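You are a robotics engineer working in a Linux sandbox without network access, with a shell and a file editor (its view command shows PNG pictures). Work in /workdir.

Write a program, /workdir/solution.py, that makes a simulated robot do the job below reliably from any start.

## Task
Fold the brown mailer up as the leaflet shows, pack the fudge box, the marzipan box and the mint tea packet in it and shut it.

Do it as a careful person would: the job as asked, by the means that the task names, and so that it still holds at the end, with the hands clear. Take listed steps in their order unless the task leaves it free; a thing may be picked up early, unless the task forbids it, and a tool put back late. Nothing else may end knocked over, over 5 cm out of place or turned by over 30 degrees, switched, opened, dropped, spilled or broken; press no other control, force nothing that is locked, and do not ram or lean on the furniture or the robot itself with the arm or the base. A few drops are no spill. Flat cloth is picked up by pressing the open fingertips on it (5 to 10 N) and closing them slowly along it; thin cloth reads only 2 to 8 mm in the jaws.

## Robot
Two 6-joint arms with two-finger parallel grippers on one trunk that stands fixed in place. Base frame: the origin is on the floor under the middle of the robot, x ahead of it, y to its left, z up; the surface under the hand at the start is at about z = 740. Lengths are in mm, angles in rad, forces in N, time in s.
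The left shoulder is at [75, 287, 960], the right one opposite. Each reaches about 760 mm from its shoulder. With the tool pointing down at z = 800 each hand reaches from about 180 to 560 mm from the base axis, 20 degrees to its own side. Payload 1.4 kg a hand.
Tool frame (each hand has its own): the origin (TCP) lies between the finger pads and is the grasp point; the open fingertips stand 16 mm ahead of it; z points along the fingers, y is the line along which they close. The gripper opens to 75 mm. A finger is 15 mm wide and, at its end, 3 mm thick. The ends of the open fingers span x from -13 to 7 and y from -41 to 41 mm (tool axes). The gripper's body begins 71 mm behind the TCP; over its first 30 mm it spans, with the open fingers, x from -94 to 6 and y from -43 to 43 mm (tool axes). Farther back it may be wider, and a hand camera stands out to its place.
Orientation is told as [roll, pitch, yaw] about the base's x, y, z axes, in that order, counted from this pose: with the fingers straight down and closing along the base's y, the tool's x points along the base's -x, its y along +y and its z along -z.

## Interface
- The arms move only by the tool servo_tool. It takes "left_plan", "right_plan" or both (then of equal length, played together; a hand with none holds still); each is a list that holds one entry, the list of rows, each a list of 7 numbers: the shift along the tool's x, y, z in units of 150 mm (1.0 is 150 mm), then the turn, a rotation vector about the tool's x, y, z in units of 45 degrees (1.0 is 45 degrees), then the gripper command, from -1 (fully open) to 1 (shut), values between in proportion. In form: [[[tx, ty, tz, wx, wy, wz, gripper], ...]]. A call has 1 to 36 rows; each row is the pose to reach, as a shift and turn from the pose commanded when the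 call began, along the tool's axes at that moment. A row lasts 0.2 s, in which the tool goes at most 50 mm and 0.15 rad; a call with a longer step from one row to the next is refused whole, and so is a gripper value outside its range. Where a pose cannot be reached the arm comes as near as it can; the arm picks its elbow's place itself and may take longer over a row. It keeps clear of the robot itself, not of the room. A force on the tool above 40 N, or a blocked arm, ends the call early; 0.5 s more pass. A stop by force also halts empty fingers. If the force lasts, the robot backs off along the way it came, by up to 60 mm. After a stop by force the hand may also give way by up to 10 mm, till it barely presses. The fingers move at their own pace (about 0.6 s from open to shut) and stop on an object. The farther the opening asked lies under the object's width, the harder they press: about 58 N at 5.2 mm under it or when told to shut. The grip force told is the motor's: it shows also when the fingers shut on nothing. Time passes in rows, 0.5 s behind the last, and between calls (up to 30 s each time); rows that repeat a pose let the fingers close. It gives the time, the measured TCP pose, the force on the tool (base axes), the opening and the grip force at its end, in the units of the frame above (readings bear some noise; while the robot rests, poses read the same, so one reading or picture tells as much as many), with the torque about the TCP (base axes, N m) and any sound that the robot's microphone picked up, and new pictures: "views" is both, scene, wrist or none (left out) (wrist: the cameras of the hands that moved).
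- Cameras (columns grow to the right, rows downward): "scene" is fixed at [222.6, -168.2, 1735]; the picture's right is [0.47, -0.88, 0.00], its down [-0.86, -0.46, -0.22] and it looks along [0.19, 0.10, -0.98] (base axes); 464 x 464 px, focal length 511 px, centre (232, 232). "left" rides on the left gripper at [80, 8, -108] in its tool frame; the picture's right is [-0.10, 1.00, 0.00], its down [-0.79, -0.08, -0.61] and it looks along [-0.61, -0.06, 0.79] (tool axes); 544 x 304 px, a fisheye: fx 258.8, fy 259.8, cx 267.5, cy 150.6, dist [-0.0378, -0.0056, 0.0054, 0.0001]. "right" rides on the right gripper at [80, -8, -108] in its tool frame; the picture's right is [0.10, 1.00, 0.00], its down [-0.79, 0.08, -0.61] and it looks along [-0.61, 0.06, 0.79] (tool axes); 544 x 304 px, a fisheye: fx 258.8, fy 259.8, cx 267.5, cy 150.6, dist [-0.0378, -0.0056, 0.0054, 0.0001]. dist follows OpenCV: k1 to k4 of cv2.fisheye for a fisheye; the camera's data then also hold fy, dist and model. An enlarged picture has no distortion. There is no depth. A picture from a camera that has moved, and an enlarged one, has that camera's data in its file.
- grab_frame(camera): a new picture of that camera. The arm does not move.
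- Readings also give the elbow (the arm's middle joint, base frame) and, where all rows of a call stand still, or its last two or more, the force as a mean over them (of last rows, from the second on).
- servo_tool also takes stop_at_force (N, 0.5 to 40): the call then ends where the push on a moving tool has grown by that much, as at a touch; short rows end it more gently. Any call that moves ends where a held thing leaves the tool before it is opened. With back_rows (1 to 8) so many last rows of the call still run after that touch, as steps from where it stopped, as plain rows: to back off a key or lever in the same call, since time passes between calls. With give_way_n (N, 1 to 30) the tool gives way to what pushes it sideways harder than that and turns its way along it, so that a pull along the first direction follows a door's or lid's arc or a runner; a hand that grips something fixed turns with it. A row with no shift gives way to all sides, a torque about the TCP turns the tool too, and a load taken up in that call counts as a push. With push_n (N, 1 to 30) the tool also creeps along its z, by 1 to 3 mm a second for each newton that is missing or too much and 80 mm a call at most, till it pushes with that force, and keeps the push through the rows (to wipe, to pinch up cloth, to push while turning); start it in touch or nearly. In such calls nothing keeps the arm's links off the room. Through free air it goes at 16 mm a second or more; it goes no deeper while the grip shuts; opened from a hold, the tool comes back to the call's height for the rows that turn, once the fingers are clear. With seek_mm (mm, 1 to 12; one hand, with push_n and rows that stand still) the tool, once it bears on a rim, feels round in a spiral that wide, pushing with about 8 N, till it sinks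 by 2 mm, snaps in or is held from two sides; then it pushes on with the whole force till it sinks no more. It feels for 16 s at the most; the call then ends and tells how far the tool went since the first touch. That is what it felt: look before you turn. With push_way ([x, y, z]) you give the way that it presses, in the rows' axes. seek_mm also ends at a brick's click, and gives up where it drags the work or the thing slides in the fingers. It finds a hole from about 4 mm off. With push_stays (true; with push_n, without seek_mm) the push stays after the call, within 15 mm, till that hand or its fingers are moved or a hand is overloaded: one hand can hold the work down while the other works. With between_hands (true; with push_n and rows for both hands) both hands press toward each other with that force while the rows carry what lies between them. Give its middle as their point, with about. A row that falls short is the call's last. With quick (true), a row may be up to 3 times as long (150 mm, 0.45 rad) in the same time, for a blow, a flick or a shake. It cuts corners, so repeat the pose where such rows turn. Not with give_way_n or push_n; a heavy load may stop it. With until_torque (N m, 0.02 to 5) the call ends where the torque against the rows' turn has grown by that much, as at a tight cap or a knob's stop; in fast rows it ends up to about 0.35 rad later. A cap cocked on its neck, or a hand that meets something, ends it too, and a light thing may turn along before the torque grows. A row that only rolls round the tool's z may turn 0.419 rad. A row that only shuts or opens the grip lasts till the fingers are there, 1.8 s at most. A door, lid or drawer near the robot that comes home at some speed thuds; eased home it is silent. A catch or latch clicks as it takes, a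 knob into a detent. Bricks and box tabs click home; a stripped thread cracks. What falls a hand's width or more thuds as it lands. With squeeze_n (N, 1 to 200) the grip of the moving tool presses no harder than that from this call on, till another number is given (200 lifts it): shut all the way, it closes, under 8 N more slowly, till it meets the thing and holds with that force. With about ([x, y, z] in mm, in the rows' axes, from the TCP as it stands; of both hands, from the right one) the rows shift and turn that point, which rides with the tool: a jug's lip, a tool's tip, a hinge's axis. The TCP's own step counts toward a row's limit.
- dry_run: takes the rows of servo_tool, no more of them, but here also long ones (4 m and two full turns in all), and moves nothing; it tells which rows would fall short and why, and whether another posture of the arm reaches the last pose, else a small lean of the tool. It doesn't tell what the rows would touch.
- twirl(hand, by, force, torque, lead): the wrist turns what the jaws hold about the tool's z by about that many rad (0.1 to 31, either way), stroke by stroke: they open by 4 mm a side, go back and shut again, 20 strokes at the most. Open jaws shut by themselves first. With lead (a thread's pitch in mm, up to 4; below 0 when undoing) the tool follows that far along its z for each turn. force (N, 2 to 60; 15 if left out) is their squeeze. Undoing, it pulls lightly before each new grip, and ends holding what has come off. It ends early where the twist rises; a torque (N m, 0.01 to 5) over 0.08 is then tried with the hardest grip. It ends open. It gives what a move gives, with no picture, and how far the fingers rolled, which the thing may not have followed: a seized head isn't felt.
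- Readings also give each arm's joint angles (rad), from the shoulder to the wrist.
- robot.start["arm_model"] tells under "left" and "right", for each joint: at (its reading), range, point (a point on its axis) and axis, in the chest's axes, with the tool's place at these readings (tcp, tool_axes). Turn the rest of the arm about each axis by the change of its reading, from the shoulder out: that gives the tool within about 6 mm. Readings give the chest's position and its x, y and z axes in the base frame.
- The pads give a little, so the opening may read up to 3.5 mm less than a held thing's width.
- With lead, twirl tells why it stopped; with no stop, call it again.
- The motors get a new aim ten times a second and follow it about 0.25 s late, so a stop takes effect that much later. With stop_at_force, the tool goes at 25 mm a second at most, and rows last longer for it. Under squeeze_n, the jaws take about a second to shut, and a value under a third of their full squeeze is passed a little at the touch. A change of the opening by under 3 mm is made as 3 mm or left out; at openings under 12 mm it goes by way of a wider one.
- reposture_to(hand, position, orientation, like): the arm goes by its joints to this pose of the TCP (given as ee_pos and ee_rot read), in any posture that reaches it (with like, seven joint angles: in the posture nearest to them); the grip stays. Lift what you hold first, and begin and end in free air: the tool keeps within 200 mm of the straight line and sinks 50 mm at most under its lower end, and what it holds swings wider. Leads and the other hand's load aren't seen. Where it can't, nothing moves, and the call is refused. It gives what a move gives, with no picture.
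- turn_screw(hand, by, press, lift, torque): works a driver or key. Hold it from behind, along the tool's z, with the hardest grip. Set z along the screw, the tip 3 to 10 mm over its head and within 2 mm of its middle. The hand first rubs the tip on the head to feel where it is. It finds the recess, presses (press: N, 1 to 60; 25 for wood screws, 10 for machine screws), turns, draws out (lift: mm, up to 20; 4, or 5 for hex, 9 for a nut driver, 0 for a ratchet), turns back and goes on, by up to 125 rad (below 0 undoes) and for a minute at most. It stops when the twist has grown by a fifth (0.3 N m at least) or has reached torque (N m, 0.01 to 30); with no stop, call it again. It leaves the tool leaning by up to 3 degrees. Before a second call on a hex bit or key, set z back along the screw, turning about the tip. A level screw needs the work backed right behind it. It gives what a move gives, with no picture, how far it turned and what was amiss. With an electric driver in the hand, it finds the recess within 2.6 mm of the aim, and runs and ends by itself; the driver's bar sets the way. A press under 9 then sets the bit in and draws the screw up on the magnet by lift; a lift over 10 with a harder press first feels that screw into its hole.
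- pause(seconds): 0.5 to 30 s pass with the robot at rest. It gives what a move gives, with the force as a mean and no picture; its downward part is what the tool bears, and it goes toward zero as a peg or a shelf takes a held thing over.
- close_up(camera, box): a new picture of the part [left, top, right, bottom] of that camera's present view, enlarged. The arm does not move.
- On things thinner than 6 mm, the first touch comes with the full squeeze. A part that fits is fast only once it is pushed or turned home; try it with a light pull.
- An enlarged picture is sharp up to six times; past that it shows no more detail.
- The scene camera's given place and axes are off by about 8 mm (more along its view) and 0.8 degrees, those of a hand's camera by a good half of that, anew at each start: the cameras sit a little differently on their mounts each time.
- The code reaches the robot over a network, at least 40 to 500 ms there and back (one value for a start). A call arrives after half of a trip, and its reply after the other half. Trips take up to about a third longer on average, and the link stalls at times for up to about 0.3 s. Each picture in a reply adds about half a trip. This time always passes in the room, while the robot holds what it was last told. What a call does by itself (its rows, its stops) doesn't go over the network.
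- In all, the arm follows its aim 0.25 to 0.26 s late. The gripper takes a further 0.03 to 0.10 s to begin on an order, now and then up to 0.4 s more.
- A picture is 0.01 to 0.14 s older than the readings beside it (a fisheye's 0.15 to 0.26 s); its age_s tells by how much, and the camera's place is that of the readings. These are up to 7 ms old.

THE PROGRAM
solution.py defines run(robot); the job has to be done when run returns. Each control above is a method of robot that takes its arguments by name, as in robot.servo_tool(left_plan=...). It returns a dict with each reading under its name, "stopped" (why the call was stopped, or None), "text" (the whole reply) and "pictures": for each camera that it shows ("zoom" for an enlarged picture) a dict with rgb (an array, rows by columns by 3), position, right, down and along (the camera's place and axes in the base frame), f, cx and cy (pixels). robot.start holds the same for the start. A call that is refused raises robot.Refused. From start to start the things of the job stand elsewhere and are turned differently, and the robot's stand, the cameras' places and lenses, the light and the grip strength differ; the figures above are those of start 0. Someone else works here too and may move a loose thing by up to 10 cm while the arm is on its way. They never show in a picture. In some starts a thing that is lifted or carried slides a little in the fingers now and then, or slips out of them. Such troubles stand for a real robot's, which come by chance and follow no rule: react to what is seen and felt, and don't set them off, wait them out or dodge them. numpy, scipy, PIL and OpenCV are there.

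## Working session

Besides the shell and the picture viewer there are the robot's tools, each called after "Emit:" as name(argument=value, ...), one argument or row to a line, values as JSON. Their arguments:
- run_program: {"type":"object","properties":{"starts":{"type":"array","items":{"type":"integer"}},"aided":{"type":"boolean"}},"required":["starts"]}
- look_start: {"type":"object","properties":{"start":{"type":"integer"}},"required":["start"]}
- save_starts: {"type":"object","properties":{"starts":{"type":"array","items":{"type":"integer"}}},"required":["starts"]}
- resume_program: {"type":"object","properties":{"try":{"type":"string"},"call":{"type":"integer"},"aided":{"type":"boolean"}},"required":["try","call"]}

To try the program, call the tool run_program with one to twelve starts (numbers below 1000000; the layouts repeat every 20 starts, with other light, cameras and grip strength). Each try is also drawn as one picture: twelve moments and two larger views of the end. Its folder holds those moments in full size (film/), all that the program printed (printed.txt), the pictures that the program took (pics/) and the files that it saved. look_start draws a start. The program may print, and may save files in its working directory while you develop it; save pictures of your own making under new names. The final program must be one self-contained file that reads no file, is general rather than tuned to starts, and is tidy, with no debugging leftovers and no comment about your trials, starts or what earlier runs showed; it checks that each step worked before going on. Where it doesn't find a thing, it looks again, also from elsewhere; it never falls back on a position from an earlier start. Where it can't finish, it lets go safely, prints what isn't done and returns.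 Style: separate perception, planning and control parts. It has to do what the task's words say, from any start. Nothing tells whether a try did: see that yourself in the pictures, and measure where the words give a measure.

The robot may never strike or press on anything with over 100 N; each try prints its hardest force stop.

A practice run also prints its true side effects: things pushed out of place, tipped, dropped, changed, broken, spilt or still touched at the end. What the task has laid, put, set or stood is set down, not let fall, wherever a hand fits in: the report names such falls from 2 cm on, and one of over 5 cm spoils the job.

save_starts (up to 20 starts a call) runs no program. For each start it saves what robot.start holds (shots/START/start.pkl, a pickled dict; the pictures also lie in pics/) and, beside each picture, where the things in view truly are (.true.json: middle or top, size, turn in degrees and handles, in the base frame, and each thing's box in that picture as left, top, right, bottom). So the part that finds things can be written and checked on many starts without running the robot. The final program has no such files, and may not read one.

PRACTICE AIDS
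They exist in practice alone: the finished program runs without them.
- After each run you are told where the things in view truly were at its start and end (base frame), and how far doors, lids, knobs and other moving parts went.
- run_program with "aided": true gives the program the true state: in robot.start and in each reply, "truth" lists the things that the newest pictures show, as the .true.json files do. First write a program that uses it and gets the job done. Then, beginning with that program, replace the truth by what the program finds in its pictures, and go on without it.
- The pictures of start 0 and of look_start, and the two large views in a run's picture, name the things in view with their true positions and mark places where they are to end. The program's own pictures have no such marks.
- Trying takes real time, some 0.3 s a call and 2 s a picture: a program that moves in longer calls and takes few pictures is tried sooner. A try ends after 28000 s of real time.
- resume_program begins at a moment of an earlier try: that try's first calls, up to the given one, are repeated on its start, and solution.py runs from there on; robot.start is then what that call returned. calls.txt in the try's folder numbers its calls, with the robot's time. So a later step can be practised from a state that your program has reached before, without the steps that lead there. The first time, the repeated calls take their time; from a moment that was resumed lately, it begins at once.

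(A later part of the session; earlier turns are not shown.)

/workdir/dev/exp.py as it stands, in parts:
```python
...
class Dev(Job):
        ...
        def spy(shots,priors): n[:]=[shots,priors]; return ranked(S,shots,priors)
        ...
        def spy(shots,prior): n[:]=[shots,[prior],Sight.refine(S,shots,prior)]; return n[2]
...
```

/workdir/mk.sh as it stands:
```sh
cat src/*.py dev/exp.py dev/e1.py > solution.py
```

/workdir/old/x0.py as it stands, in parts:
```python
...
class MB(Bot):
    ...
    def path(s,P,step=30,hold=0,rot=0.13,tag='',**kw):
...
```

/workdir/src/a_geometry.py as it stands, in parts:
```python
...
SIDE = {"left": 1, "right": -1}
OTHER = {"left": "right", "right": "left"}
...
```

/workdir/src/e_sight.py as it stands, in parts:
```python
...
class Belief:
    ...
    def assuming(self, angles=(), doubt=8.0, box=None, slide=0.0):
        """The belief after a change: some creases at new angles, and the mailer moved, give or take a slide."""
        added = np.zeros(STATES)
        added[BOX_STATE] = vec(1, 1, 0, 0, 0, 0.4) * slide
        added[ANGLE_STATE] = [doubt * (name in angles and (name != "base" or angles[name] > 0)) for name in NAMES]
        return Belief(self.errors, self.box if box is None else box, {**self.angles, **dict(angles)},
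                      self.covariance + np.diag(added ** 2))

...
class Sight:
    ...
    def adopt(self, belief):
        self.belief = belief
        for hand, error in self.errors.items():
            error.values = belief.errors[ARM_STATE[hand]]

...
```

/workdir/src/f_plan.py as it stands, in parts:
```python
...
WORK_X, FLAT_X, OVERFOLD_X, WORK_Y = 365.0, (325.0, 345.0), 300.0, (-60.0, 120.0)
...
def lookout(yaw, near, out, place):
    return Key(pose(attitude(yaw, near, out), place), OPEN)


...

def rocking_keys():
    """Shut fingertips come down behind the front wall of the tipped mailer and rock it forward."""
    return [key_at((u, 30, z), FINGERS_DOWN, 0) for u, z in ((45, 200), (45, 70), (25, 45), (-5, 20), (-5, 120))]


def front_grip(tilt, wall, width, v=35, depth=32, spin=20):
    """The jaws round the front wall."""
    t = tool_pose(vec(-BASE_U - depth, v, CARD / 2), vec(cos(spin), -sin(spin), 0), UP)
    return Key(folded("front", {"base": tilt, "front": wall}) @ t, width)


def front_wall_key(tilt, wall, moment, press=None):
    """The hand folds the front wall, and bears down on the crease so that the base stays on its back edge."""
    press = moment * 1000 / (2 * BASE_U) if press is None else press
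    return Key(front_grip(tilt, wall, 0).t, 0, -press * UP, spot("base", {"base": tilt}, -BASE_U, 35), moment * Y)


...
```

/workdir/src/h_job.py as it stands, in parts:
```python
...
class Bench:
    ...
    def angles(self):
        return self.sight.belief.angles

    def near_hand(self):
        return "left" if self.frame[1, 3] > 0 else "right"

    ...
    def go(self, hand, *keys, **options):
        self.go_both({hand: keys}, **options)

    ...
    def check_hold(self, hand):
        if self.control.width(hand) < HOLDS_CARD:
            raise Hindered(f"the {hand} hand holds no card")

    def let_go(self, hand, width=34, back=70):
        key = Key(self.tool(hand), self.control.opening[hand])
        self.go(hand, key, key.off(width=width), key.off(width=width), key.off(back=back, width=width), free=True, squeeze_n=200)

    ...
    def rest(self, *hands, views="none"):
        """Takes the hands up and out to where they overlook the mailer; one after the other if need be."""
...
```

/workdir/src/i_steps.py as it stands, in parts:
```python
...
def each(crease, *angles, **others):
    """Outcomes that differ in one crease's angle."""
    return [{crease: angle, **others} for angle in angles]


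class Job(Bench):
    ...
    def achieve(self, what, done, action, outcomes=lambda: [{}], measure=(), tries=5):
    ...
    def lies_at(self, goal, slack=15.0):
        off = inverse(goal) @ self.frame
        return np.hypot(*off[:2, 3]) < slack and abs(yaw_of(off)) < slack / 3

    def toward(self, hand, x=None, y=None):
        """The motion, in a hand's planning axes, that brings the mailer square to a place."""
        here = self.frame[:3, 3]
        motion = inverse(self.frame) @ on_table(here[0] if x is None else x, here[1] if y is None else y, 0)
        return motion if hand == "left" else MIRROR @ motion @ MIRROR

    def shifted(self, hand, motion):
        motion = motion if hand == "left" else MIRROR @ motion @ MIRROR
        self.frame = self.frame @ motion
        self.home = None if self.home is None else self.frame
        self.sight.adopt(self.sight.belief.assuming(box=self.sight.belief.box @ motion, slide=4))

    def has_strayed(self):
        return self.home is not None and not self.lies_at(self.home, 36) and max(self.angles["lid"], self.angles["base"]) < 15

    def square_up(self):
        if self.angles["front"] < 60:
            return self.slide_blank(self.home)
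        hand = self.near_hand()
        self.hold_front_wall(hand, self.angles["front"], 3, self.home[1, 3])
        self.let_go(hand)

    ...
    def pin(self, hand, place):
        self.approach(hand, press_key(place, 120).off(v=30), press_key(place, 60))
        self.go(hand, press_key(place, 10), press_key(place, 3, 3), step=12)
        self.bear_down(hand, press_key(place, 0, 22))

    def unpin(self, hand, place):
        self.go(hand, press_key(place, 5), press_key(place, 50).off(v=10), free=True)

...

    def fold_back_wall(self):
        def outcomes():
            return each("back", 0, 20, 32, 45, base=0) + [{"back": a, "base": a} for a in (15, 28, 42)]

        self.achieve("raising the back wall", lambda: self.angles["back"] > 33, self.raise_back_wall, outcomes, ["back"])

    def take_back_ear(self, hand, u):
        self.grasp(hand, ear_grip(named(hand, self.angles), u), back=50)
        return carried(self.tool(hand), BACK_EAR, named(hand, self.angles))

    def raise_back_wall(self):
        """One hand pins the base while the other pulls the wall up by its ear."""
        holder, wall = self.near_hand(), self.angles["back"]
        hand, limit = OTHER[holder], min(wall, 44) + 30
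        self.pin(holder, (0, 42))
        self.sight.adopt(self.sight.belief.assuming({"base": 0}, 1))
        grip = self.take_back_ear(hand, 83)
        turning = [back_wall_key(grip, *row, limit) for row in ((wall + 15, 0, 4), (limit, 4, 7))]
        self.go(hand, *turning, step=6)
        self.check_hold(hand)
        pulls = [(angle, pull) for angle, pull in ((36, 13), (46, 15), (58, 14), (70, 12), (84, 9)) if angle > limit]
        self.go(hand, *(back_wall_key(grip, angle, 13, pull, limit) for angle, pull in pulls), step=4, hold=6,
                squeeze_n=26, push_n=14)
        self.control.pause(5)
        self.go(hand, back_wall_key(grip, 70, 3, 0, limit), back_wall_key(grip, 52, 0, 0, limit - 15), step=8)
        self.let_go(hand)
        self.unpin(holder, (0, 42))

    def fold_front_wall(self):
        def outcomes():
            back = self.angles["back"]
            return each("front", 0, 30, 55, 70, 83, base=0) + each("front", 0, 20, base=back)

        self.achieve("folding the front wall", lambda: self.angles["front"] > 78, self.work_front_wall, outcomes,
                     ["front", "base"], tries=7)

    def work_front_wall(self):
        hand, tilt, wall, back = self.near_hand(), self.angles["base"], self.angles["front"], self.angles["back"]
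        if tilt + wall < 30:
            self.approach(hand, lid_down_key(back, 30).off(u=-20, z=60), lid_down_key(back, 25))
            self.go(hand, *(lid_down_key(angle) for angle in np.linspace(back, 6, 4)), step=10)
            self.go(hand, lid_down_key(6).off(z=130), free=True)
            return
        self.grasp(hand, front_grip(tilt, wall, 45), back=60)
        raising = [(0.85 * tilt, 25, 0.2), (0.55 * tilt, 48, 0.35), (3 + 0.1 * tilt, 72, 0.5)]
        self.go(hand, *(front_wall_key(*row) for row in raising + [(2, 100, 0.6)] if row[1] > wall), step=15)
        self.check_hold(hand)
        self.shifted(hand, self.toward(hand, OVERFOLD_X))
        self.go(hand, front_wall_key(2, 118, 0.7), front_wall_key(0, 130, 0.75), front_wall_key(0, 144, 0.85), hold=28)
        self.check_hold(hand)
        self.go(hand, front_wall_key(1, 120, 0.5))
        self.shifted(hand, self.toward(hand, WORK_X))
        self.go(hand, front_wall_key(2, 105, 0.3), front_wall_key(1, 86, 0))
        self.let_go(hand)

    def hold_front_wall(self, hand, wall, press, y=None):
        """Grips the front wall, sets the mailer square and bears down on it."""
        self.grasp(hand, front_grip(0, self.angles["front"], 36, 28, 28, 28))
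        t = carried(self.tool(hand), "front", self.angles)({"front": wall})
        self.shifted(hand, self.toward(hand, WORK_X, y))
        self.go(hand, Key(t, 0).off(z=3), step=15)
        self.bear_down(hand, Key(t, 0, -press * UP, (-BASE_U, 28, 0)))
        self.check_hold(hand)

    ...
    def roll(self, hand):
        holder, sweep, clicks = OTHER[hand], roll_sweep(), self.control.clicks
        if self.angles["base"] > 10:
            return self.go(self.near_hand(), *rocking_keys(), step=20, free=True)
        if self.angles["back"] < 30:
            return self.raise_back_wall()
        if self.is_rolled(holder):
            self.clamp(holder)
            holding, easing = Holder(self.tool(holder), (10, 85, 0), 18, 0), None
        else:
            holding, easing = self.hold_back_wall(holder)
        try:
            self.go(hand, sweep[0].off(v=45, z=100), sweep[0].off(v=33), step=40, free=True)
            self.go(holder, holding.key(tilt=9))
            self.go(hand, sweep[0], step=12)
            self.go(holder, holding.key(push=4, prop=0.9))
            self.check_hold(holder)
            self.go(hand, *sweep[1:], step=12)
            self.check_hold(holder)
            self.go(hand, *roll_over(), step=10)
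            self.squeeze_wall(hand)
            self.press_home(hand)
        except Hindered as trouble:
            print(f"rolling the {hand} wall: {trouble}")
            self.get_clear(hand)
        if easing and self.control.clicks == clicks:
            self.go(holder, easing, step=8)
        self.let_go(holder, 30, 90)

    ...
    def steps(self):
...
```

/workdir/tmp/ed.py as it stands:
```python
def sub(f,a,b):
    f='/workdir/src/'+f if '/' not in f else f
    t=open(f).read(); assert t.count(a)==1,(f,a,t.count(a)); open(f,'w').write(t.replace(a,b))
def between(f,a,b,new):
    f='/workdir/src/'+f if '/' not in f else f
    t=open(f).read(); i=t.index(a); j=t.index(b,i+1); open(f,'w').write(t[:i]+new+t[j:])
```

```bash
cd /workdir && cat > tmp/p1.py <<'E'
import sys; sys.path.insert(0,'tmp')
from ed import *
between('i_steps.py','    def fold_back_wall(self):','    def take_back_ear','''    def fold_back_wall(self, lowest=33):
        """Raises the back wall so far that the lid's weight does not tip the mailer."""
        def done():
            return self.angles["back"] > lowest and (self.angles["base"] < 12 or not self.has_front())

        def outcomes():
            return each("back", 0, 20, 32, 45, base=0) + [{"back": a, "base": a} for a in (15, 28, 42)]

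        self.achieve("raising the back wall", done, self.raise_back_wall, outcomes, ["back"])

''')
sub('i_steps.py','''        """One hand pins the base while the other pulls the wall up by its ear."""
        holder, wall = self.near_hand(), self.angles["back"]
        hand, limit = OTHER[holder], min(wall, 44) + 30
        self.pin(holder, (0, 42))
''','''        """One hand holds the base down while the other pulls the wall up by its ear."""
        holder, wall = self.near_hand(), self.angles["back"]
        hand, limit = OTHER[holder], min(wall, 44) + 30
        if self.has_front():
            self.hold_front_wall(holder, self.angles["front"], 22)
        else:
            self.pin(holder, (0, 42))
''')
sub('i_steps.py','''        self.unpin(holder, (0, 42))
''','''        if self.has_front():
            self.let_go(holder)
        else:
            self.unpin(holder, (0, 42))
''')
between('i_steps.py','    def fold_front_wall(self):','        self.achieve("folding the front wall"','''    def fold_front_wall(self):
        def outcomes():
            back, ears = self.angles["back"], {f"{side} front ear": -3 for side in SIDE}
            return (each("front", 0, 30, 55, 70, 83, base=0, back=back - 3, **ears) + each("front", 0, 20, 83, base=back)
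                    + [{"front": 83, "base": 18, "back": 18}])

''')
between('i_steps.py','        raising = [(0.85','        self.go(hand, front_wall_key(2, 118','''        self.shifted(hand, self.toward(hand, OVERFOLD_X))
        raising = [(tilt, 40, 0.3), (0.6 * tilt, 62, 0.45), (3 + 0.1 * tilt, 86, 0.55), (2, 100, 0.6)]
        self.go(hand, *(front_wall_key(*row) for row in raising if row[1] > wall), step=15)
        self.check_hold(hand)
''')
sub('i_steps.py','''front_grip(0, self.angles["front"], 36, 28, 28, 28))''','''front_grip(self.angles["base"], self.angles["front"], 36, 28, 28, 28))''')
sub('i_steps.py','''        self.shifted(hand, self.toward(hand, WORK_X, y))
''','''        self.shifted(hand, self.toward(hand, WORK_X, y))
        self.sight.adopt(self.sight.belief.assuming({"base": 0}))
''')
sub('i_steps.py','''        if self.angles["base"] > 10:
            return self.go(self.near_hand(), *rocking_keys(), step=20, free=True)
        if self.angles["back"] < 30:
            return self.raise_back_wall()
''','''        self.fold_back_wall(29)
''')
between('i_steps.py','    def has_strayed(self):','            return self.slide_blank','''    def has_front(self):
        return self.angles["front"] > 60

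    def has_strayed(self):
        return self.home is not None and not self.lies_at(self.home, 36) and max(self.angles["lid"], self.angles["base"]) < 15

    def square_up(self):
        if not self.has_front():
''')
between('f_plan.py','def rocking_keys','def front_grip','')
E
python3 tmp/p1.py; cat > dev/e1.py <<'E'
FIX=False; WATCH=(5,)
def main(j,first):
    ch=j.check_hold; n=[0]
    def hook(h):
        if j.stage==5 and j.spy.ang.get('front',0)>135:
            j.spy.grab_frame(camera='scene'); j.spy.grab_frame(camera=OTHER[h])
            o=OTHER[h]; j.go(o,lookout(-90,0,60,(60,260,110)),step=45,hold=2,free=True,views='wrist'); j.rest(o)
        ch(h)
    j.check_hold=hook
    steps(j,first,5)
E
sh mk.sh
```

```text
(no output)
```

Emit:
resume_program(
  try="111_start4",
  call=96,
  aided=true,
)

```text
start 4: the program ran to its end; ended at 314 s after 10 calls; force stops 0; side effects: gift box front is still touched; gift box lid is still touched; picture: runs/113_start4/film.png
truly, at the start (base frame, mm): brown mailer middle [273.0, -35.0, 741.0], turned -98.0 degrees; fudge box middle [462.0, 206.0, 749.0], turned -149.0 degrees; brown mailer inside top [277.0, -36.0, 743.0], turned -98.0 degrees; marzipan box middle [268.0, -323.0, 749.0], turned 18.0 degrees; mint tea packet middle [535.0, -264.0, 749.0], turned -9.0 degrees; brown mailer left outer wall middle [289.0, 89.0, 741.0], turned to -0.0 degrees (shut 90.0, open 0.0); brown mailer left back ear middle [377.0, 68.0, 741.0], turned to 0.0 degrees (shut 90.0, open 0.0); brown mailer left wall top middle [294.0, 123.0, 741.0], turned to 0.0 degrees (shut 90.0, open 0.0); brown mailer left inner wall middle [299.0, 157.0, 741.0], turned to 0.0 degrees (shut 90.0, open 0.0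); brown mailer left front ear middle [200.0, 92.0, 741.0], turned to -0.0 degrees (shut 90.0, open 0.0); brown mailer back wall middle [363.0, -47.0, 741.0], turned to -0.0 degrees (shut 90.0, open 0.0); brown mailer left lid wing middle [465.0, 45.0, 741.0], turned to 0.0 degrees (shut 90.0, open 0.0); brown mailer front wall middle [183.0, -23.0, 741.0], turned to 0.0 degrees (shut 90.0, open 0.0); brown mailer right back ear middle [346.0, -162.0, 741.0], turned to 0.0 degrees (shut 90.0, open 0.0); brown mailer right inner wall middle [247.0, -227.0, 741.0], turned to 0.0 degrees (shut 90.0, open 0.0); brown mailer right wall top middle [251.0, -193.0, 741.0], turned to 0.0 degrees (shut 90.0, open 0.0)
truly, at the end (base frame, mm): brown mailer middle [297.0, -32.0, 741.0], turned -92.0 degrees; fudge box middle [510.0, 178.0, 749.0], turned -179.0 degrees; brown mailer inside top [301.0, -32.0, 743.0], turned -92.0 degrees; marzipan box middle [268.0, -323.0, 749.0], turned 18.0 degrees; mint tea packet middle [535.0, -264.0, 749.0], turned -9.0 degrees; brown mailer front wall middle [264.0, -31.0, 760.0], turned to 144.1 degrees (shut 90.0, open 0.0); brown mailer right front ear middle [255.0, -146.0, 765.0], turned to -17.0 degrees (shut 90.0, open 0.0); brown mailer right outer wall middle [294.0, -157.0, 742.0], turned to 0.0 degrees (shut 90.0, open 0.0); brown mailer right back ear middle [371.0, -125.0, 778.0], turned to 89.0 degrees (shut 90.0, open 0.0); brown mailer back wall middle [385.0, -35.0, 754.0], turned to 23.1 degrees (shut 90.0, open 0.0); brown mailer right wall top middle [293.0, -192.0, 742.0], turned to 0.1 degrees (shut 90.0, open 0.0); brown mailer left front ear middle [261.0, 84.0, 765.0], turned to -17.0 degrees (shut 90.0, open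 0.0); brown mailer right inner wall middle [292.0, -226.0, 742.0], turned to -0.0 degrees (shut 90.0, open 0.0); brown mailer left back ear middle [376.0, 56.0, 778.0], turned to 89.5 degrees (shut 90.0, open 0.0); brown mailer left outer wall middle [301.0, 93.0, 742.0], turned to 0.0 degrees (shut 90.0, open 0.0); brown mailer left inner wall middle [303.0, 162.0, 742.0], turned to -0.1 degrees (shut 90.0, open 0.0)
truly, parts that move: brown mailer left outer wall turns from 90 (shut) to 0 (open) degrees: -0 at the start, -0 to 0.8 on the way, 0 at the end; brown mailer left back ear turns from 90 (shut) to 0 (open) degrees: 0 at the start, 0 to 152.9 on the way, 89.5 at the end; brown mailer left wall top turns from 90 (shut) to 0 (open) degrees: 0 at the start, -0.3 to 0.1 on the way, -0.3 at the end; brown mailer left inner wall turns from 90 (shut) to 0 (open) degrees: 0 at the start, -0.2 to 0 on the way, -0.1 at the end; brown mailer left front ear turns from 90 (shut) to 0 (open) degrees: -0 at the start, -17 to -0 on the way, -17 at the end; brown mailer back wall turns from 90 (shut) to 0 (open) degrees: -0 at the start, -0 to 85 on the way, 23.1 at the end; brown mailer left lid wing turns from 90 (shut) to 0 (open) degrees: 0 at the start, 0 to 0.1 on the way, 0.1 at the end; brown mailer front wall turns from 90 (shut) to 0 (open) degrees: 0 at the start, 0 to 144.1 on the way, 144.1 at the end
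```

```bash
cd /workdir && ./lg 113 200; ls runs/113_start4/pics | tail
```

```text
--- 113_start4
resume 0.5 111_start4/sta stage 4
== 4 raise the back wall
== 5 raise the front wall
97 R[116 -41 89] F[-1 0 3] w0 M[329 -34]-1
 glance sh0.85/54 [-1 1 0] d[0 2]-0.9
98 R[159 -42 13] F[-6 -3 2] w0 M[344 -34]-1 t41
99 R[161 -40 139] F[1 -1 -3] w0
100 L[-47 212 174] F[4 0 1] w74 R[-29 -212 172] F[-4 0 -2] w75
S@100 n2 sh0.88 front=-0~1.0 base=41~0.5
101 R[-98 -60 135] F[-2 -3 0] w45
 glance sh0.80/45 [0 0 0]
102 R[-57 -33 99] F[-1 0 3] w45
103 R[-52 -34 102] F[-3 -2 2] w2 M[343 -34]-2 t38 back=39 front=15
104 R[-54 -32 36] F[-2 -1 8] w2 M[302 -33]-1 front=101
105 R[-36 -30 23] F[5 2 9] w2 Lfe=-17 M[297 -32]-2 Rfe=-17 back=23 front=144
!! j.spy.grab_frame(camera='scene'); j.spy.grab_frame(camera=OTHER[h])
 ~~~~~~~~~~~~~~~~^^^^^^^^^^^^^^^^
 File "solution.py", line 2017, in f
 r=getattr(s.r,name)(**k); s.n+=1; j=s.job; t='#%.1f '%r['clock']
 ~^^^^^^^^^
KeyError: 'clock'
END stage 5 cpu 2 calls 10 {'Lout': 0, 'Lbe': 90, 'Ltop': 0, 'Lin': 0, 'Lfe': -17, 'back': 23, 'Lwing': 0, 'front': 144, 'Rbe': 89, 'Rin': 0, 'Rtop': 0, 'Rout': 0, 'Rfe': -17, 'Rwing': 0, 'lid': 0, 'f
134_right.json
134_right.png
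135_right.json
135_right.png
136_right.json
136_right.png
137_right.json
137_right.png
139_scene.json
139_scene.png
```

View /workdir/runs/113_start4/film.png

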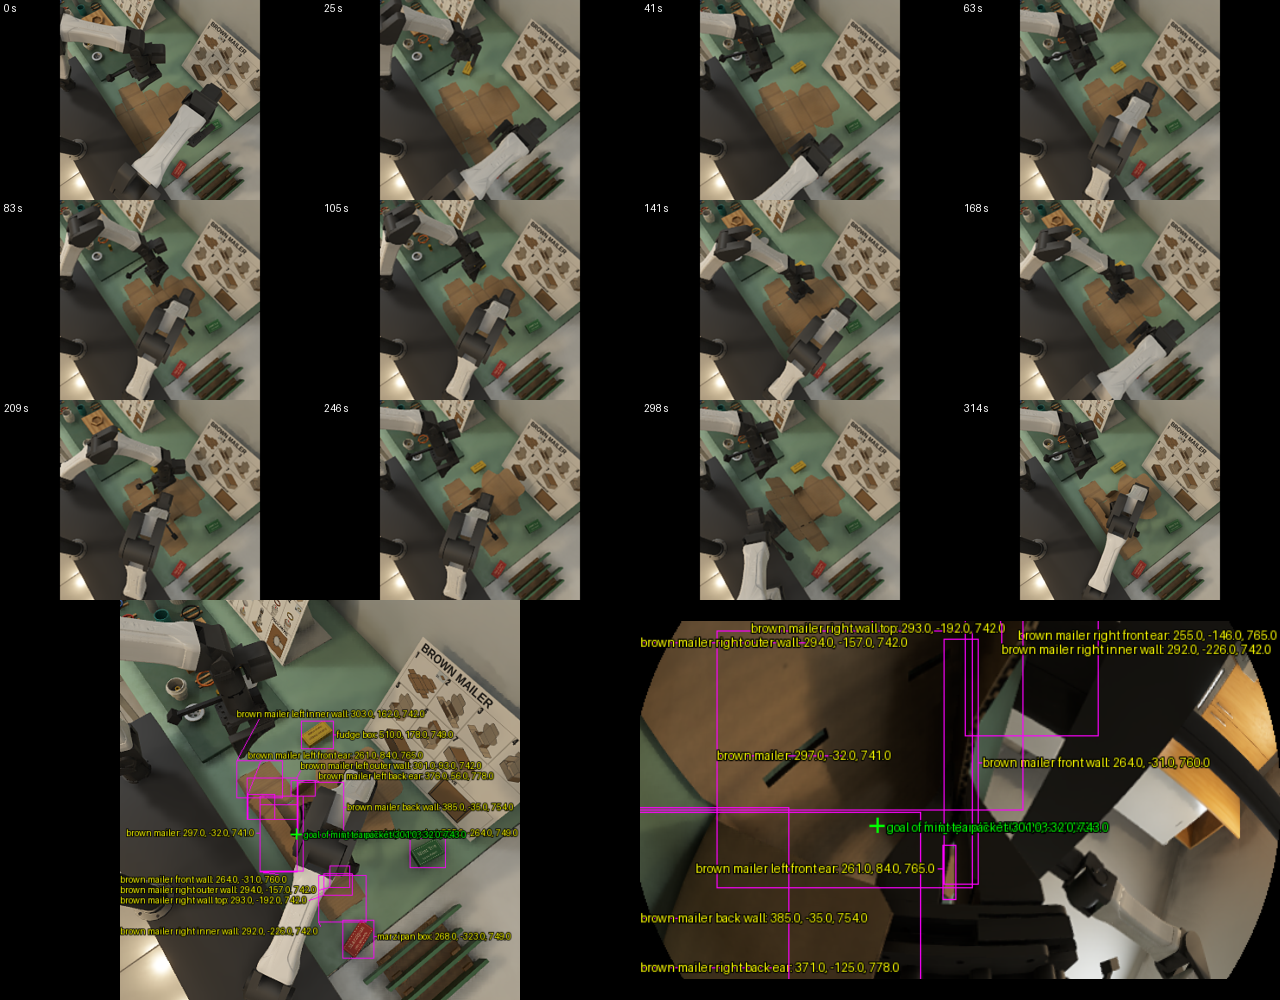

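```bash
cd /workdir && cat > dev/e1.py <<'E'
FIX=False; WATCH=tuple(range(8,15))
def main(j,first): steps(j,first)
E
sh mk.sh
```

```text
(no output)
```

Emit:
run_program(
  starts=[2,4,7,10],
  aided=true,
)

```text
start 2: the program ran to its end; ended at 721 s after 282 calls; force stops 6, the hardest at 63 N; side effects: slat stand was pushed out of place; picture: runs/114_start2/film.png
truly, at the start (base frame, mm): brown mailer middle [343.0, 41.0, 741.0], turned -59.0 degrees; fudge box middle [593.0, 267.0, 749.0], turned -36.0 degrees; brown mailer inside top [346.0, 43.0, 743.0], turned -59.0 degrees; marzipan box middle [282.0, -226.0, 749.0], turned 26.0 degrees; mint tea packet middle [597.0, -202.0, 749.0], turned -40.0 degrees; brown mailer right front ear middle [326.0, -104.0, 741.0], turned to -0.0 degrees (shut 90.0, open 0.0); brown mailer left back ear middle [360.0, 187.0, 741.0], turned to 0.0 degrees (shut 90.0, open 0.0); brown mailer left outer wall middle [279.0, 148.0, 741.0], turned to -0.0 degrees (shut 90.0, open 0.0); brown mailer left wall top middle [261.0, 178.0, 741.0], turned to 0.0 degrees (shut 90.0, open 0.0); brown mailer right outer wall middle [407.0, -66.0, 741.0], turned to -0.0 degrees (shut 90.0, open 0.0); brown mailer left lid wing middle [444.0, 224.0, 741.0], turned to 0.0 degrees (shut 90.0, open 0.0); brown mailer right wall top middle [425.0, -96.0, 741.0], turned to 0.0 degrees (shut 90.0, open 0.0); brown mailer left inner wall middle [243.0, 208.0, 741.0], turned to 0.0 degrees (shut 90.0, open 0.0); brown mailer front wall middle [265.0, -5.0, 741.0], turned to 0.0 degrees (shut 90.0, open 0.0); brown mailer back wall middle [421.0, 87.0, 741.0], turned to -0.0 degrees (shut 90.0, open 0.0);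 brown mailer right inner wall middle [442.0, -126.0, 741.0], turned to 0.0 degrees (shut 90.0, open 0.0)
truly, at the end (base frame, mm): brown mailer middle [382.0, 36.0, 741.0], turned -86.0 degrees; fudge box middle [375.0, 84.0, 752.0], turned 3.0 degrees; brown mailer inside top [386.0, 37.0, 743.0], turned -86.0 degrees; marzipan box middle [358.0, -222.0, 749.0], turned 2.0 degrees; mint tea packet middle [385.0, -14.0, 752.0], turned 2.0 degrees; brown mailer left lid wing middle [435.0, 146.0, 863.0], turned to 0.1 degrees (shut 90.0, open 0.0); brown mailer right lid wing middle [451.0, -64.0, 863.0], turned to 0.1 degrees (shut 90.0, open 0.0); brown mailer left wall top middle [375.0, 126.0, 805.0], turned to 80.0 degrees (shut 90.0, open 0.0); brown mailer right wall top middle [389.0, -54.0, 804.0], turned to 90.8 degrees (shut 90.0, open 0.0); brown mailer left outer wall middle [375.0, 130.0, 773.0], turned to 89.6 degrees (shut 90.0, open 0.0); brown mailer left inner wall middle [375.0, 123.0, 775.0], turned to 99.2 degrees (shut 90.0, open 0.0); brown mailer right outer wall middle [389.0, -57.0, 773.0], turned to 89.6 degrees (shut 90.0, open 0.0); brown mailer right inner wall middle [389.0, -50.0, 773.0], turned to 88.5 degrees (shut 90.0, open 0.0); brown mailer tuck flap middle [444.0, 41.0, 947.0], turned to 0.0 degrees (shut 90.0, open 0.0); long slat middle [481.0, -279.0, 770.0], turned 173.0 degrees; brown mailer lid middle [443.0, 41.0, 862.0], turned to 0.1 degrees (shut 90.0, open 0.0)
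truly, parts that move: brown mailer right front ear turns from 90 (shut) to 0 (open) degrees: -0 at the start, -13.1 to 142.1 on the way, 89.5 at the end; brown mailer left back ear turns from 90 (shut) to 0 (open) degrees: 0 at the start, 0 to 151.9 on the way, 89.5 at the end; brown mailer left outer wall turns from 90 (shut) to 0 (open) degrees: -0 at the start, -0 to 90.4 on the way, 89.6 at the end; brown mailer left wall top turns from 90 (shut) to 0 (open) degrees: 0 at the start, 0 to 81.3 on the way, 80 at the end; brown mailer right outer wall turns from 90 (shut) to 0 (open) degrees: -0 at the start, -0 to 90.4 on the way, 89.6 at the end; brown mailer left lid wing turns from 90 (shut) to 0 (open) degrees: 0 at the start, 0 to 0.1 on the way, 0.1 at the end; brown mailer right wall top turns from 90 (shut) to 0 (open) degrees: 0 at the start, -0.3 to 90.8 on the way, 90.8 at the end; brown mailer left inner wall turns from 90 (shut) to 0 (open) degrees: 0 at the start, 0 to 109.9 on the way, 99.2 at the end

start 4: the program ran to its end; ended at 813 s after 276 calls; force stops 0; side effects: none; picture: runs/114_start4/film.png
truly, at the start (base frame, mm): brown mailer middle [273.0, -35.0, 741.0], turned -98.0 degrees; fudge box middle [462.0, 206.0, 749.0], turned -149.0 degrees; brown mailer inside top [277.0, -36.0, 743.0], turned -98.0 degrees; marzipan box middle [268.0, -323.0, 749.0], turned 18.0 degrees; mint tea packet middle [535.0, -264.0, 749.0], turned -9.0 degrees; brown mailer left outer wall middle [289.0, 89.0, 741.0], turned to -0.0 degrees (shut 90.0, open 0.0); brown mailer left back ear middle [377.0, 68.0, 741.0], turned to 0.0 degrees (shut 90.0, open 0.0); brown mailer left wall top middle [294.0, 123.0, 741.0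], turned to 0.0 degrees (shut 90.0, open 0.0); brown mailer left inner wall middle [299.0, 157.0, 741.0], turned to 0.0 degrees (shut 90.0, open 0.0); brown mailer left front ear middle [200.0, 92.0, 741.0], turned to -0.0 degrees (shut 90.0, open 0.0); brown mailer back wall middle [363.0, -47.0, 741.0], turned to -0.0 degrees (shut 90.0, open 0.0); brown mailer left lid wing middle [465.0, 45.0, 741.0], turned to 0.0 degrees (shut 90.0, open 0.0); brown mailer front wall middle [183.0, -23.0, 741.0], turned to 0.0 degrees (shut 90.0, open 0.0); brown mailer right back ear middle [346.0, -162.0, 741.0], turned to 0.0 degrees (shut 90.0, open 0.0); brown mailer right inner wall middle [247.0, -227.0, 741.0], turned to 0.0 degrees (shut 90.0, open 0.0); brown mailer right wall top middle [251.0, -193.0, 741.0], turned to 0.0 degrees (shut 90.0, open 0.0)
truly, at the end (base frame, mm): brown mailer middle [369.0, -25.0, 741.0], turned -88.0 degrees; fudge box middle [369.0, 25.0, 752.0], turned -176.0 degrees; brown mailer inside top [373.0, -25.0, 743.0], turned -88.0 degrees; marzipan box middle [363.0, -25.0, 752.0], turned 2.0 degrees; mint tea packet middle [370.0, -76.0, 752.0], turned 2.0 degrees; brown mailer left lid wing middle [423.0, 82.0, 863.0], turned to -0.4 degrees (shut 90.0, open 0.0); brown mailer right lid wing middle [417.0, -126.0, 862.0], turned to 31.0 degrees (shut 90.0, open 0.0); brown mailer left wall top middle [366.0, 65.0, 805.0], turned to 80.3 degrees (shut 90.0, open 0.0); brown mailer right wall top middle [372.0, -115.0, 805.0], turned to 78.1 degrees (shut 90.0, open 0.0); brown mailer left outer wall middle [366.0, 68.0, 773.0], turned to 89.6 degrees (shut 90.0, open 0.0); brown mailer left inner wall middle [367.0, 61.0, 775.0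], turned to 99.0 degrees (shut 90.0, open 0.0); brown mailer right outer wall middle [373.0, -118.0, 773.0], turned to 89.7 degrees (shut 90.0, open 0.0); brown mailer right inner wall middle [372.0, -111.0, 775.0], turned to 101.1 degrees (shut 90.0, open 0.0); brown mailer tuck flap middle [401.0, -24.0, 934.0], turned to 56.1 degrees (shut 90.0, open 0.0); long slat middle [361.0, -403.0, 770.0], turned -180.0 degrees; brown mailer lid middle [426.0, -23.0, 862.0], turned to 0.6 degrees (shut 90.0, open 0.0)
truly, parts that move: brown mailer left outer wall turns from 90 (shut) to 0 (open) degrees: -0 at the start, -0 to 90.4 on the way, 89.6 at the end; brown mailer left back ear turns from 90 (shut) to 0 (open) degrees: 0 at the start, 0 to 152.8 on the way, 89.5 at the end; brown mailer left wall top turns from 90 (shut) to 0 (open) degrees: 0 at the start, 0 to 96.9 on the way, 80.3 at the end; brown mailer left inner wall turns from 90 (shut) to 0 (open) degrees: 0 at the start, -0.1 to 106.8 on the way, 99 at the end; brown mailer left front ear turns from 90 (shut) to 0 (open) degrees: -0 at the start, -14.8 to 143.4 on the way, 89.5 at the end; brown mailer back wall turns from 90 (shut) to 0 (open) degrees: -0 at the start, -0 to 91.2 on the way, 91.1 at the end; brown mailer left lid wing turns from 90 (shut) to 0 (open) degrees: 0 at the start, -1.4 to 0.1 on the way, -0.4 at the end; brown mailer front wall turns from 90 (shut) to 0 (open) degrees: 0 at the start, 0 to 143.4 on the way, 89.7 at the end

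start 7: the program ran to its end; ended at 701 s after 262 calls; force stops 0; side effects: none; picture: runs/114_start7/film.png
truly, at the start (base frame, mm): brown mailer middle [377.0, -80.0, 741.0], turned -100.0 degrees; fudge box middle [580.0, 123.0, 749.0], turned 114.0 degrees; brown mailer inside top [381.0, -81.0, 743.0], turned -100.0 degrees; marzipan box middle [288.0, -367.0, 749.0], turned 175.0 degrees; mint tea packet middle [508.0, -307.0, 749.0], turned 89.0 degrees; brown mailer left front ear middle [309.0, 50.0, 741.0], turned to -0.0 degrees (shut 90.0, open 0.0); brown mailer right inner wall middle [343.0, -271.0, 741.0], turned to 0.0 degrees (shut 90.0, open 0.0); brown mailer right wall top middle [349.0, -238.0, 741.0], turned to 0.0 degrees (shut 90.0, open 0.0); brown mailer right outer wall middle [355.0, -203.0, 741.0], turned to -0.0 degrees (shut 90.0, open 0.0); brown mailer right front ear middle [269.0, -179.0, 741.0], turned to -0.0 degrees (shut 90.0, open 0.0); brown mailer front wall middle [288.0, -65.0, 741.0], turned to 0.0 degrees (shut 90.0, open 0.0); brown mailer left outer wall middle [399.0, 43.0, 741.0], turned to -0.0 degrees (shut 90.0, open 0.0); brown mailer left wall top middle [405.0, 77.0, 741.0], turned to 0.0 degrees (shut 90.0, open 0.0); brown mailer right back ear middle [445.0, -210.0, 741.0], turned to 0.0 degrees (shut 90.0, open 0.0); brown mailer left inner wall middle [411.0, 111.0, 741.0], turned to 0.0 degrees (shut 90.0, open 0.0); long slat middle [411.0, -453.0, 770.0], turned -180.0 degrees
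truly, at the end (base frame, mm): brown mailer right wall top middle [353.0, -70.0, 805.0], turned to 79.1 degrees (shut 90.0, open 0.0); brown mailer left wall top middle [357.0, 110.0, 805.0], turned to 80.7 degrees (shut 90.0, open 0.0); brown mailer right outer wall middle [353.0, -74.0, 773.0], turned to 89.7 degrees (shut 90.0, open 0.0); brown mailer right inner wall middle [353.0, -67.0, 775.0], turned to 100.1 degrees (shut 90.0, open 0.0); brown mailer right lid wing middle [354.0, -59.0, 779.0], turned to 98.3 degrees (shut 90.0, open 0.0); brown mailer left outer wall middle [357.0, 113.0, 773.0], turned to 89.6 degrees (shut 90.0, open 0.0); brown mailer left inner wall middle [357.0, 106.0, 775.0], turned to 98.6 degrees (shut 90.0, open 0.0); waste strainer middle [311.0, 381.0, 765.0], turned -90.0 degrees; thumb screw middle [401.0, 381.0, 779.0], turned -90.0 degrees; brown mailer lid middle [356.0, 20.0, 802.0], turned to 91.5 degrees (shut 90.0, open 0.0); brown mailer front wall middle [296.0, 21.0, 773.0], turned to 89.3 degrees (shut 90.0, open 0.0); brown mailer tuck flap middle [299.0, 21.0, 772.0], turned to 88.1 degrees (shut 90.0, open 0.0); brown mailer back wall middle [414.0, 19.0, 773.0], turned to 90.8 degrees (shut 90.0, open 0.0); waste cover middle [491.0, 381.0, 765.0], turned -90.0 degrees; waste bowl middle [311.0, 471.0, 780.0], turned -90.0 degrees; waste gasket middle [401.0, 471.0, 765.0], turned -90.0 degrees
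truly, parts that move: brown mailer left front ear turns from 90 (shut) to 0 (open) degrees: -0 at the start, -17.2 to 141.5 on the way, 89.5 at the end; brown mailer right inner wall turns from 90 (shut) to 0 (open) degrees: 0 at the start, 0 to 109 on the way, 100.1 at the end; brown mailer right wall top turns from 90 (shut) to 0 (open) degrees: 0 at the start, 0 to 81.3 on the way, 79.1 at the end; brown mailer right outer wall turns from 90 (shut) to 0 (open) degrees: -0 at the start, -0 to 90.4 on the way, 89.7 at the end; brown mailer right front ear turns from 90 (shut) to 0 (open) degrees: -0 at the start, -17.2 to 144.9 on the way, 89.5 at the end; brown mailer front wall turns from 90 (shut) to 0 (open) degrees: 0 at the start, 0 to 144.1 on the way, 89.3 at the end; brown mailer left outer wall turns from 90 (shut) to 0 (open) degrees: -0 at the start, -0 to 90.4 on the way, 89.6 at the end; brown mailer left wall top turns from 90 (shut) to 0 (open) degrees: 0 at the start, 0 to 99.1 on the way, 80.7 at the end

start 10: the program ran to its end; ended at 638 s after 248 calls; force stops 1, the hardest at 57 N; side effects: fudge was dropped, not set down; fudge box was let fall 5 cm into its place; picture: runs/114_start10/film.png
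truly, at the start (base frame, mm): brown mailer middle [364.0, 125.0, 741.0], turned -120.0 degrees; fudge box middle [589.0, 270.0, 749.0], turned -163.0 degrees; brown mailer inside top [368.0, 123.0, 743.0], turned -120.0 degrees; marzipan box middle [470.0, -220.0, 749.0], turned 108.0 degrees; mint tea packet middle [611.0, -172.0, 749.0], turned 5.0 degrees; brown mailer front wall middle [286.0, 170.0, 741.0], turned to 0.0 degrees (shut 90.0, open 0.0); brown mailer right inner wall middle [266.0, -43.0, 741.0], turned to 0.0 degrees (shut 90.0, open 0.0); brown mailer right wall top middle [283.0, -13.0, 741.0], turned to 0.0 degrees (shut 90.0, open 0.0); brown mailer right back ear middle [382.0, -20.0, 741.0], turned to 0.0 degrees (shut 90.0, open 0.0); brown mailer left outer wall middle [427.0, 233.0, 741.0], turned to -0.0 degrees (shut 90.0, open 0.0); brown mailer left front ear middle [346.0, 270.0, 741.0], turned to -0.0 degrees (shut 90.0, open 0.0); brown mailer right outer wall middle [301.0, 17.0, 741.0], turned to -0.0 degrees (shut 90.0, open 0.0); brown mailer left wall top middle [445.0, 263.0, 741.0], turned to 0.0 degrees (shut 90.0, open 0.0); brown mailer back wall middle [442.0, 79.0, 741.0], turned to -0.0 degrees (shut 90.0, open 0.0); brown mailer right lid wing middle [466.0, -57.0, 741.0], turned to 0.0 degrees (shut 90.0, open 0.0); brown mailer left back ear middle [500.0, 180.0, 741.0], turned to 0.0 degrees (shut 90.0, open 0.0)
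truly, at the end (base frame, mm): brown mailer middle [368.0, 127.0, 741.0], turned -90.0 degrees; fudge box middle [368.0, 241.0, 749.0], turned 180.0 degrees; brown mailer inside top [372.0, 127.0, 743.0], turned -90.0 degrees; marzipan box middle [470.0, -220.0, 749.0], turned 108.0 degrees; mint tea packet middle [611.0, -172.0, 749.0], turned 5.0 degrees; brown mailer left lid wing middle [428.0, 231.0, 863.0], turned to 0.4 degrees (shut 90.0, open 0.0); brown mailer right lid wing middle [427.0, 21.0, 863.0], turned to 0.1 degrees (shut 90.0, open 0.0); brown mailer left wall top middle [369.0, 217.0, 805.0], turned to 78.5 degrees (shut 90.0, open 0.0); brown mailer right wall top middle [368.0, 36.0, 805.0], turned to 80.3 degrees (shut 90.0, open 0.0); brown mailer left outer wall middle [369.0, 220.0, 773.0], turned to 89.7 degrees (shut 90.0, open 0.0); brown mailer right outer wall middle [368.0, 33.0, 773.0], turned to 89.6 degrees (shut 90.0, open 0.0); brown mailer left inner wall middle [369.0, 213.0, 775.0], turned to 100.7 degrees (shut 90.0, open 0.0); brown mailer right inner wall middle [368.0, 40.0, 775.0], turned to 99.0 degrees (shut 90.0, open 0.0); brown mailer tuck flap middle [428.0, 126.0, 947.0], turned to 0.1 degrees (shut 90.0, open 0.0); brown mailer lid middle [427.0, 126.0, 862.0], turned to -0.4 degrees (shut 90.0, open 0.0); thumb screw middle [401.0, 531.0, 779.0], turned -90.0 degrees
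truly, parts that move: brown mailer front wall turns from 90 (shut) to 0 (open) degrees: 0 at the start, 0 to 142.6 on the way, 89.8 at the end; brown mailer right inner wall turns from 90 (shut) to 0 (open) degrees: 0 at the start, 0 to 107.9 on the way, 99 at the end; brown mailer right wall top turns from 90 (shut) to 0 (open) degrees: 0 at the start, 0 to 92.2 on the way, 80.3 at the end; brown mailer right back ear turns from 90 (shut) to 0 (open) degrees: 0 at the start, 0 to 151.9 on the way, 89.5 at the end; brown mailer left outer wall turns from 90 (shut) to 0 (open) degrees: -0 at the start, -0 to 90.4 on the way, 89.7 at the end; brown mailer left front ear turns from 90 (shut) to 0 (open) degrees: -0 at the start, -13.2 to 144.7 on the way, 89.5 at the end; brown mailer right outer wall turns from 90 (shut) to 0 (open) degrees: -0 at the start, -0 to 90.4 on the way, 89.6 at the end; brown mailer left wall top turns from 90 (shut) to 0 (open) degrees: 0 at the start, 0 to 80.7 on the way, 78.5 at the end
```

```bash
cd /workdir; ./sm 114
```

```text
--- 114_start10 [0] [1] 
 !! putting the fudge box aside: it is not in the hand
 @15 @26 @34 [2] @46 Lbe=19 @57 Lbe=88 [3] @69 Rbe=11 @80 Rbe=89 [4] @94 back=37 [5] @98 front=0 base=39 
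 !! folding the front wall: a pose is out of reach
 @101 front=1 base=39 
 !! folding the front wall: a pose is out of reach
 @104 front=0 base=39 @113 front=79 base=2 front:79/83 [6] @126 Lfe=85 [7] @139 Rfe=83 [8] @162 Lout=92 Lin:96/100 [9] @181 Rout=92 [10] 
 !! packing the fudge box: it was held up on its way
 @191 packed? fudg False (array([-3., 130., 9]), '-4', 0) @201 packed? fudg False (array([0., 114., 9]), '0', 0) 
 !! packing the fudge box: it is not where it was
 @210 packed? fudg False (array([0., 114., 9]), '0', 0) 
 !! packing the fudge box: it is not where it was
 @219 packed? fudg False (array([0., 114., 9]), '0', 0) 
 !! packing the fudge box: it is not where it was
 @228 packed? fudg False (array([0., 114., 9]), '0', 0) 
 !! packing the fudge box: it is not where it was
 @237 packed? fudg False (array([0., 114., 9]), '0', 0) 
 !! packing the fudge box: it is not where it was
 @246 packed? fudg False (array([0., 114., 9]), '0', 0) 
 !! ng the {name}", lambda: self.is_packed(name), lambda: self.pack(name), tries=7)
 
END stage 10 cpu 37 calls 248 {'front': 
--- 114_start2 [0] [1] @16 @24 [2] @36 Lbe=20 @47 Lbe=88 [3] @59 Rbe=17 @70 Rbe=88 [4] @84 back=18 EASED r -0.00 raise_back_wall 1636 @98 back=34 [5] @102 front=-1 base=35 
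 !! folding the front wall: a pose is out of reach
 @105 front=-0 base=34 @114 front=81 base=1 [6] @127 Lfe=84 [7] @142n4 Rfe=84 [8] @158 back=41 @180 Lout=93 [9] @199 Rout=93 Rout:93/90 Rtop:82/91 Rin:96/89 [10] @209 packed? fudg [27 70.6] (array([-4., 47., 12]), '-1', 0) @221 packed? mint [-73 -27.3] (array([-0., -50., 12]), '-2', 0) 
 !! packing the marzipan box: it is not where it was
 @226 
 !! packing the marzipan box: row 7 (right hand): limit at 49 N 
 @230 packed? marz False (array([-42., -256., 9]), '-2', 0) 
 !! packing the marzipan box: row 6 (right hand): limit at 63 N 
 @240 packed? marz False (array([-42., -256., 9]), '-2', 0) 
 !! packing the marzipan box: row 6 (right hand): limit at 49 N 
 @250 packed? marz False (array([-42., -256., 9]), '-2', 0) 
 !! packing the marzipan box: row 6 (right hand): limit at 49 N 
 @260 packed? marz False (array([-42., -256., 9]), '-2', 0) 
 !! packing the marzipan box: row 7 (right hand): limit at 52 N 
 @270 packed? marz False (array([-42., -256., 9]), '-2', 0) 
 !! packing the marzipan box: row 6 (right hand): limit at 48 N 
 @280 packed? marz False (array([-42., -256., 9]), '-2', 0) 
 !! the {name}", lambda: self.is_packed(name), lambda: self.pack(name), tries=7)
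 
END stage 10 cpu 31 calls 282 {'Rfe': 90
--- 114_start4 [0] [1] @14 @22 [2] @34 Lbe=15 @45 Lbe=88 [3] @57 Rbe=19 @68 Rbe=88 [4] @82 back=40 [5] @86 front=0 base=41 @95 front=81 base=1 [6] @108 Lfe=84 [7] @123n4 Rfe=84 [8] @148 Rout=91 Rin:96/100 Rtop:83/79 [9] @166 Lout=91 [10] @176 packed? fudg [26.1 72] (array([-3., 50., 12]), '1', 0) @188 packed? mint [-72.8 -29.6] (array([-2., -49., 12]), '-1', 0) @200 packed? marz [-19.9 18.4] (array([-7., -0., 12]), '0', 0) [11] @216sh0.84 flap=61 lid=5 flap:61/56 [12] @228 Rwing=32 flap:61/56 @240sh0.85 Rwing=28 flap:60/56 @252sh0.83 Rwing=30 flap:60/56 @264sh0.85 Rwing=31 flap:60/56 @276 Rwing=32 flap:61/56 
 !! ^^^^^^^^^^^^^^^^^^^^^^^^^^^^^^^^^^^^^^^^^^^^^^^^^^^^
 
END stage 12 cpu 31 calls 276 {'Lout': 9
--- 114_start7 [0] [1] @16 [2] @28 Lbe=16 @39 Lbe=89 [3] @51 Rbe=18 @62 Rbe=90 [4] @76 back=40 [5] @80 front=0 base=41 @89 front=81 base=1 [6] @104n4 Lfe=83 [7] @119n4 Rfe=85 [8] 
 !! rolling the right wall: the mailer is not where it was
 @122 Rout=1 @143 Rout=91 [9] @162 Lout=94 Lout:94/90 [10] @172 packed? fudg [26.4 72.4] (array([2., 49., 12]), '0', 0) @184 packed? mint [-71.8 -28.1] (array([4., -48., 12]), '1', 0) @196 packed? marz [-19.2 20.3] (array([-4., 2., 12]), '0', 0) [11] 
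 !! folding the tuck flap: a pose is out of reach
 @212 flap=57 lid=-10 [12] @226n4 Rwing=100 [13] @240n4 Lwing=101 flap:52/56 [14] shut? False -6.5~0.7 sh0.86 -5.6 @260sh0.80 lid=87 lid:87/92 flap:100/88 shut? True 91.3~1.1 sh0.74 91.5 
END stage 14 cpu 32 calls 262 {'Lfe': 90
```

```bash
cd /workdir && ./lg 114_start10 190 1-1 | head -16; ./lg 114_start10 220 5-5 | sed -n 6,20p; ./lg 114_start10 190 10-10 | head -32
```

```text
--- 114_start10
== 1 make room
7 L[-77 256 173] F[-3 -3 -2] w75 R[186 -188 174] F[-4 -7 -2] w75
8 L[-142 163 174] F[3 5 1] w75 R[74 -205 173] F[4 6 1] w75
fetch fudg [-1 1] 0 at [588 271] yaw 17 merit 1.16 pitch 18 to [555 355]
9 L[106 223 86] F[0 0 2] w75
10 L[111 227 7] F[0 -1 3] w68
11 L[112 227 6] F[-8 -4 3] w41/7
12 L[112 227 29] F[0 0 0] w26 row 3 (left hand): the held thing left the tool; the command
!! putting the fudge box aside: it is not in the hand
13 L[112 227 29] F[1 0 0] w0 row 1 (left hand): the held thing left the tool; the command
14 L[100 213 94] F[8 4 0] w50 R[74 -205 173] F[1 1 0] w75
15 L[-141 163 174] F[0 1 -1] w75 R[73 -204 174] F[1 4 0] w75
S@15 n2 sh0.98 d[-2 0]-0.4
16 L[-78 252 175] F[-5 -4 -1] w75 R[184 -192 174] F[-4 -6 -2] w75
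17 L[30 238 157] F[-1 -1 4] w75 R[222 -90 156] F[-4 -7 -1] w75
97 L[161 40 140] F[-1 -1 -4] w0
98 L[-39 214 173] F[5 2 0] w75 R[-39 -211 173] F[3 2 0] w74
S@98 n2 sh0.89 front=0~1.0 base=39~0.4
99 L[-151 76 167] F[1 1 2] w45 {'left hand out of reach, ap': "row 14 (row 14: the arm would meet the robot's body; short by 4.0 mm a"}
!! folding the front wall: a pose is out of reach
100 L[-149 78 168] F[1 -1 0] w69 {'left hand out of reach, ap': "row 4 (row 4: the arm would meet the robot's body; short by 24.0 mm an"}
101 L[-43 216 174] F[-5 -3 -1] w75 R[-37 -212 173] F[-1 0 -2] w74
S@101 n2 sh0.90 front=1~1.0 base=39~0.4
102 L[-149 74 167] F[0 0 1] w45 {'left hand out of reach, ap': "row 14 (row 14: the arm would meet the robot's body; short by 3.0 mm a"}
!! folding the front wall: a pose is out of reach
103 L[-146 76 169] F[-1 -2 1] w69 {'left hand out of reach, ap': "row 4 (row 4: the arm would meet the robot's body; short by 23.0 mm an"}
104 L[-42 215 177] F[-5 -1 -2] w75 R[-37 -212 173] F[-1 -1 -2] w74
S@104 n2 sh0.90 front=0~1.0 base=39~0.4
105 L[-102 57 129] F[0 -2 3] w45
 glance sh0.73/42 [0 -1 0]
--- 114_start10
== 10 pack the items
fetch fudg [1 -1] -1 at [555 355] yaw 0 merit 1.13 pitch 18 to [339 333]
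182 L[166 213 88] F[0 0 1] w75
183 L[171 217 15] F[-5 -3 24] w68
184 L[172 227 14] F[-8 0 21] w40/12
185 L[173 219 26] F[2 0 -4] w40/12
186 L[-46 203 29] F[5 1 -2] w40/11
187 L[-21 51 70] F[-4 2 0] w40/12 M[386 64]3
188 L[-20 50 69] F[1 0 7] w40/11 row 3 (left hand): limit at 57 N (the readings are from afte M[387 63]3
189 L[-20 49 69] F[-1 -1 4] w40/11 row 2 (left hand): the force on the tool changed by as much
!! packing the fudge box: it was held up on its way
190 L[-40 45 133] F[0 1 -3] w64 M[389 50]4
191 L[-33 215 173] F[-5 -2 -3] w75 R[-60 -208 175] F[-6 -4 -1] w75
S@191 n2 sh0.86 d[-3 0]-0.2
192 L[-32 6 126] F[-5 4 -1] w75
193 L[-40 215 171] F[-5 1 -2] w75
packed? fudg False (array([-3., 130., 9]), '-4', 0)
194 L[-63 55 77] F[0 1 2] w36
 glance sh0.94/59 [1 1 0] d[-3 -1]0.2
195 L[-62 29 27] F[-2 1 3] w36
196 L[-61 28 27] F[1 1 3] w2 M[388 50]4
197 L[-59 28 28] F[2 -1 0] w2 M[369 126]0
198 L[-60 29 28] F[0 0 1] w2 M[369 127]0 front=90
199 L[-60 29 27] F[-3 0 4] w2 M[368 127]0
200 L[-58 62 84] F[0 -1 -4] w34
201 L[-38 211 172] F[-5 -3 -2] w75 R[-41 -211 172] F[5 3 1] w75
S@201 n2 sh0.89 d[-1 0]-0.2
202 L[-35 9 122] F[-5 2 0] w75
203 L[-39 213 172] F[-6 -2 -1] w75
packed? fudg False (array([0., 114., 9]), '0', 0)
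204 L[62 259 173] F[-6 -1 -2] w75 R[64 -258 175] F[-6 -3 -2] w75
```

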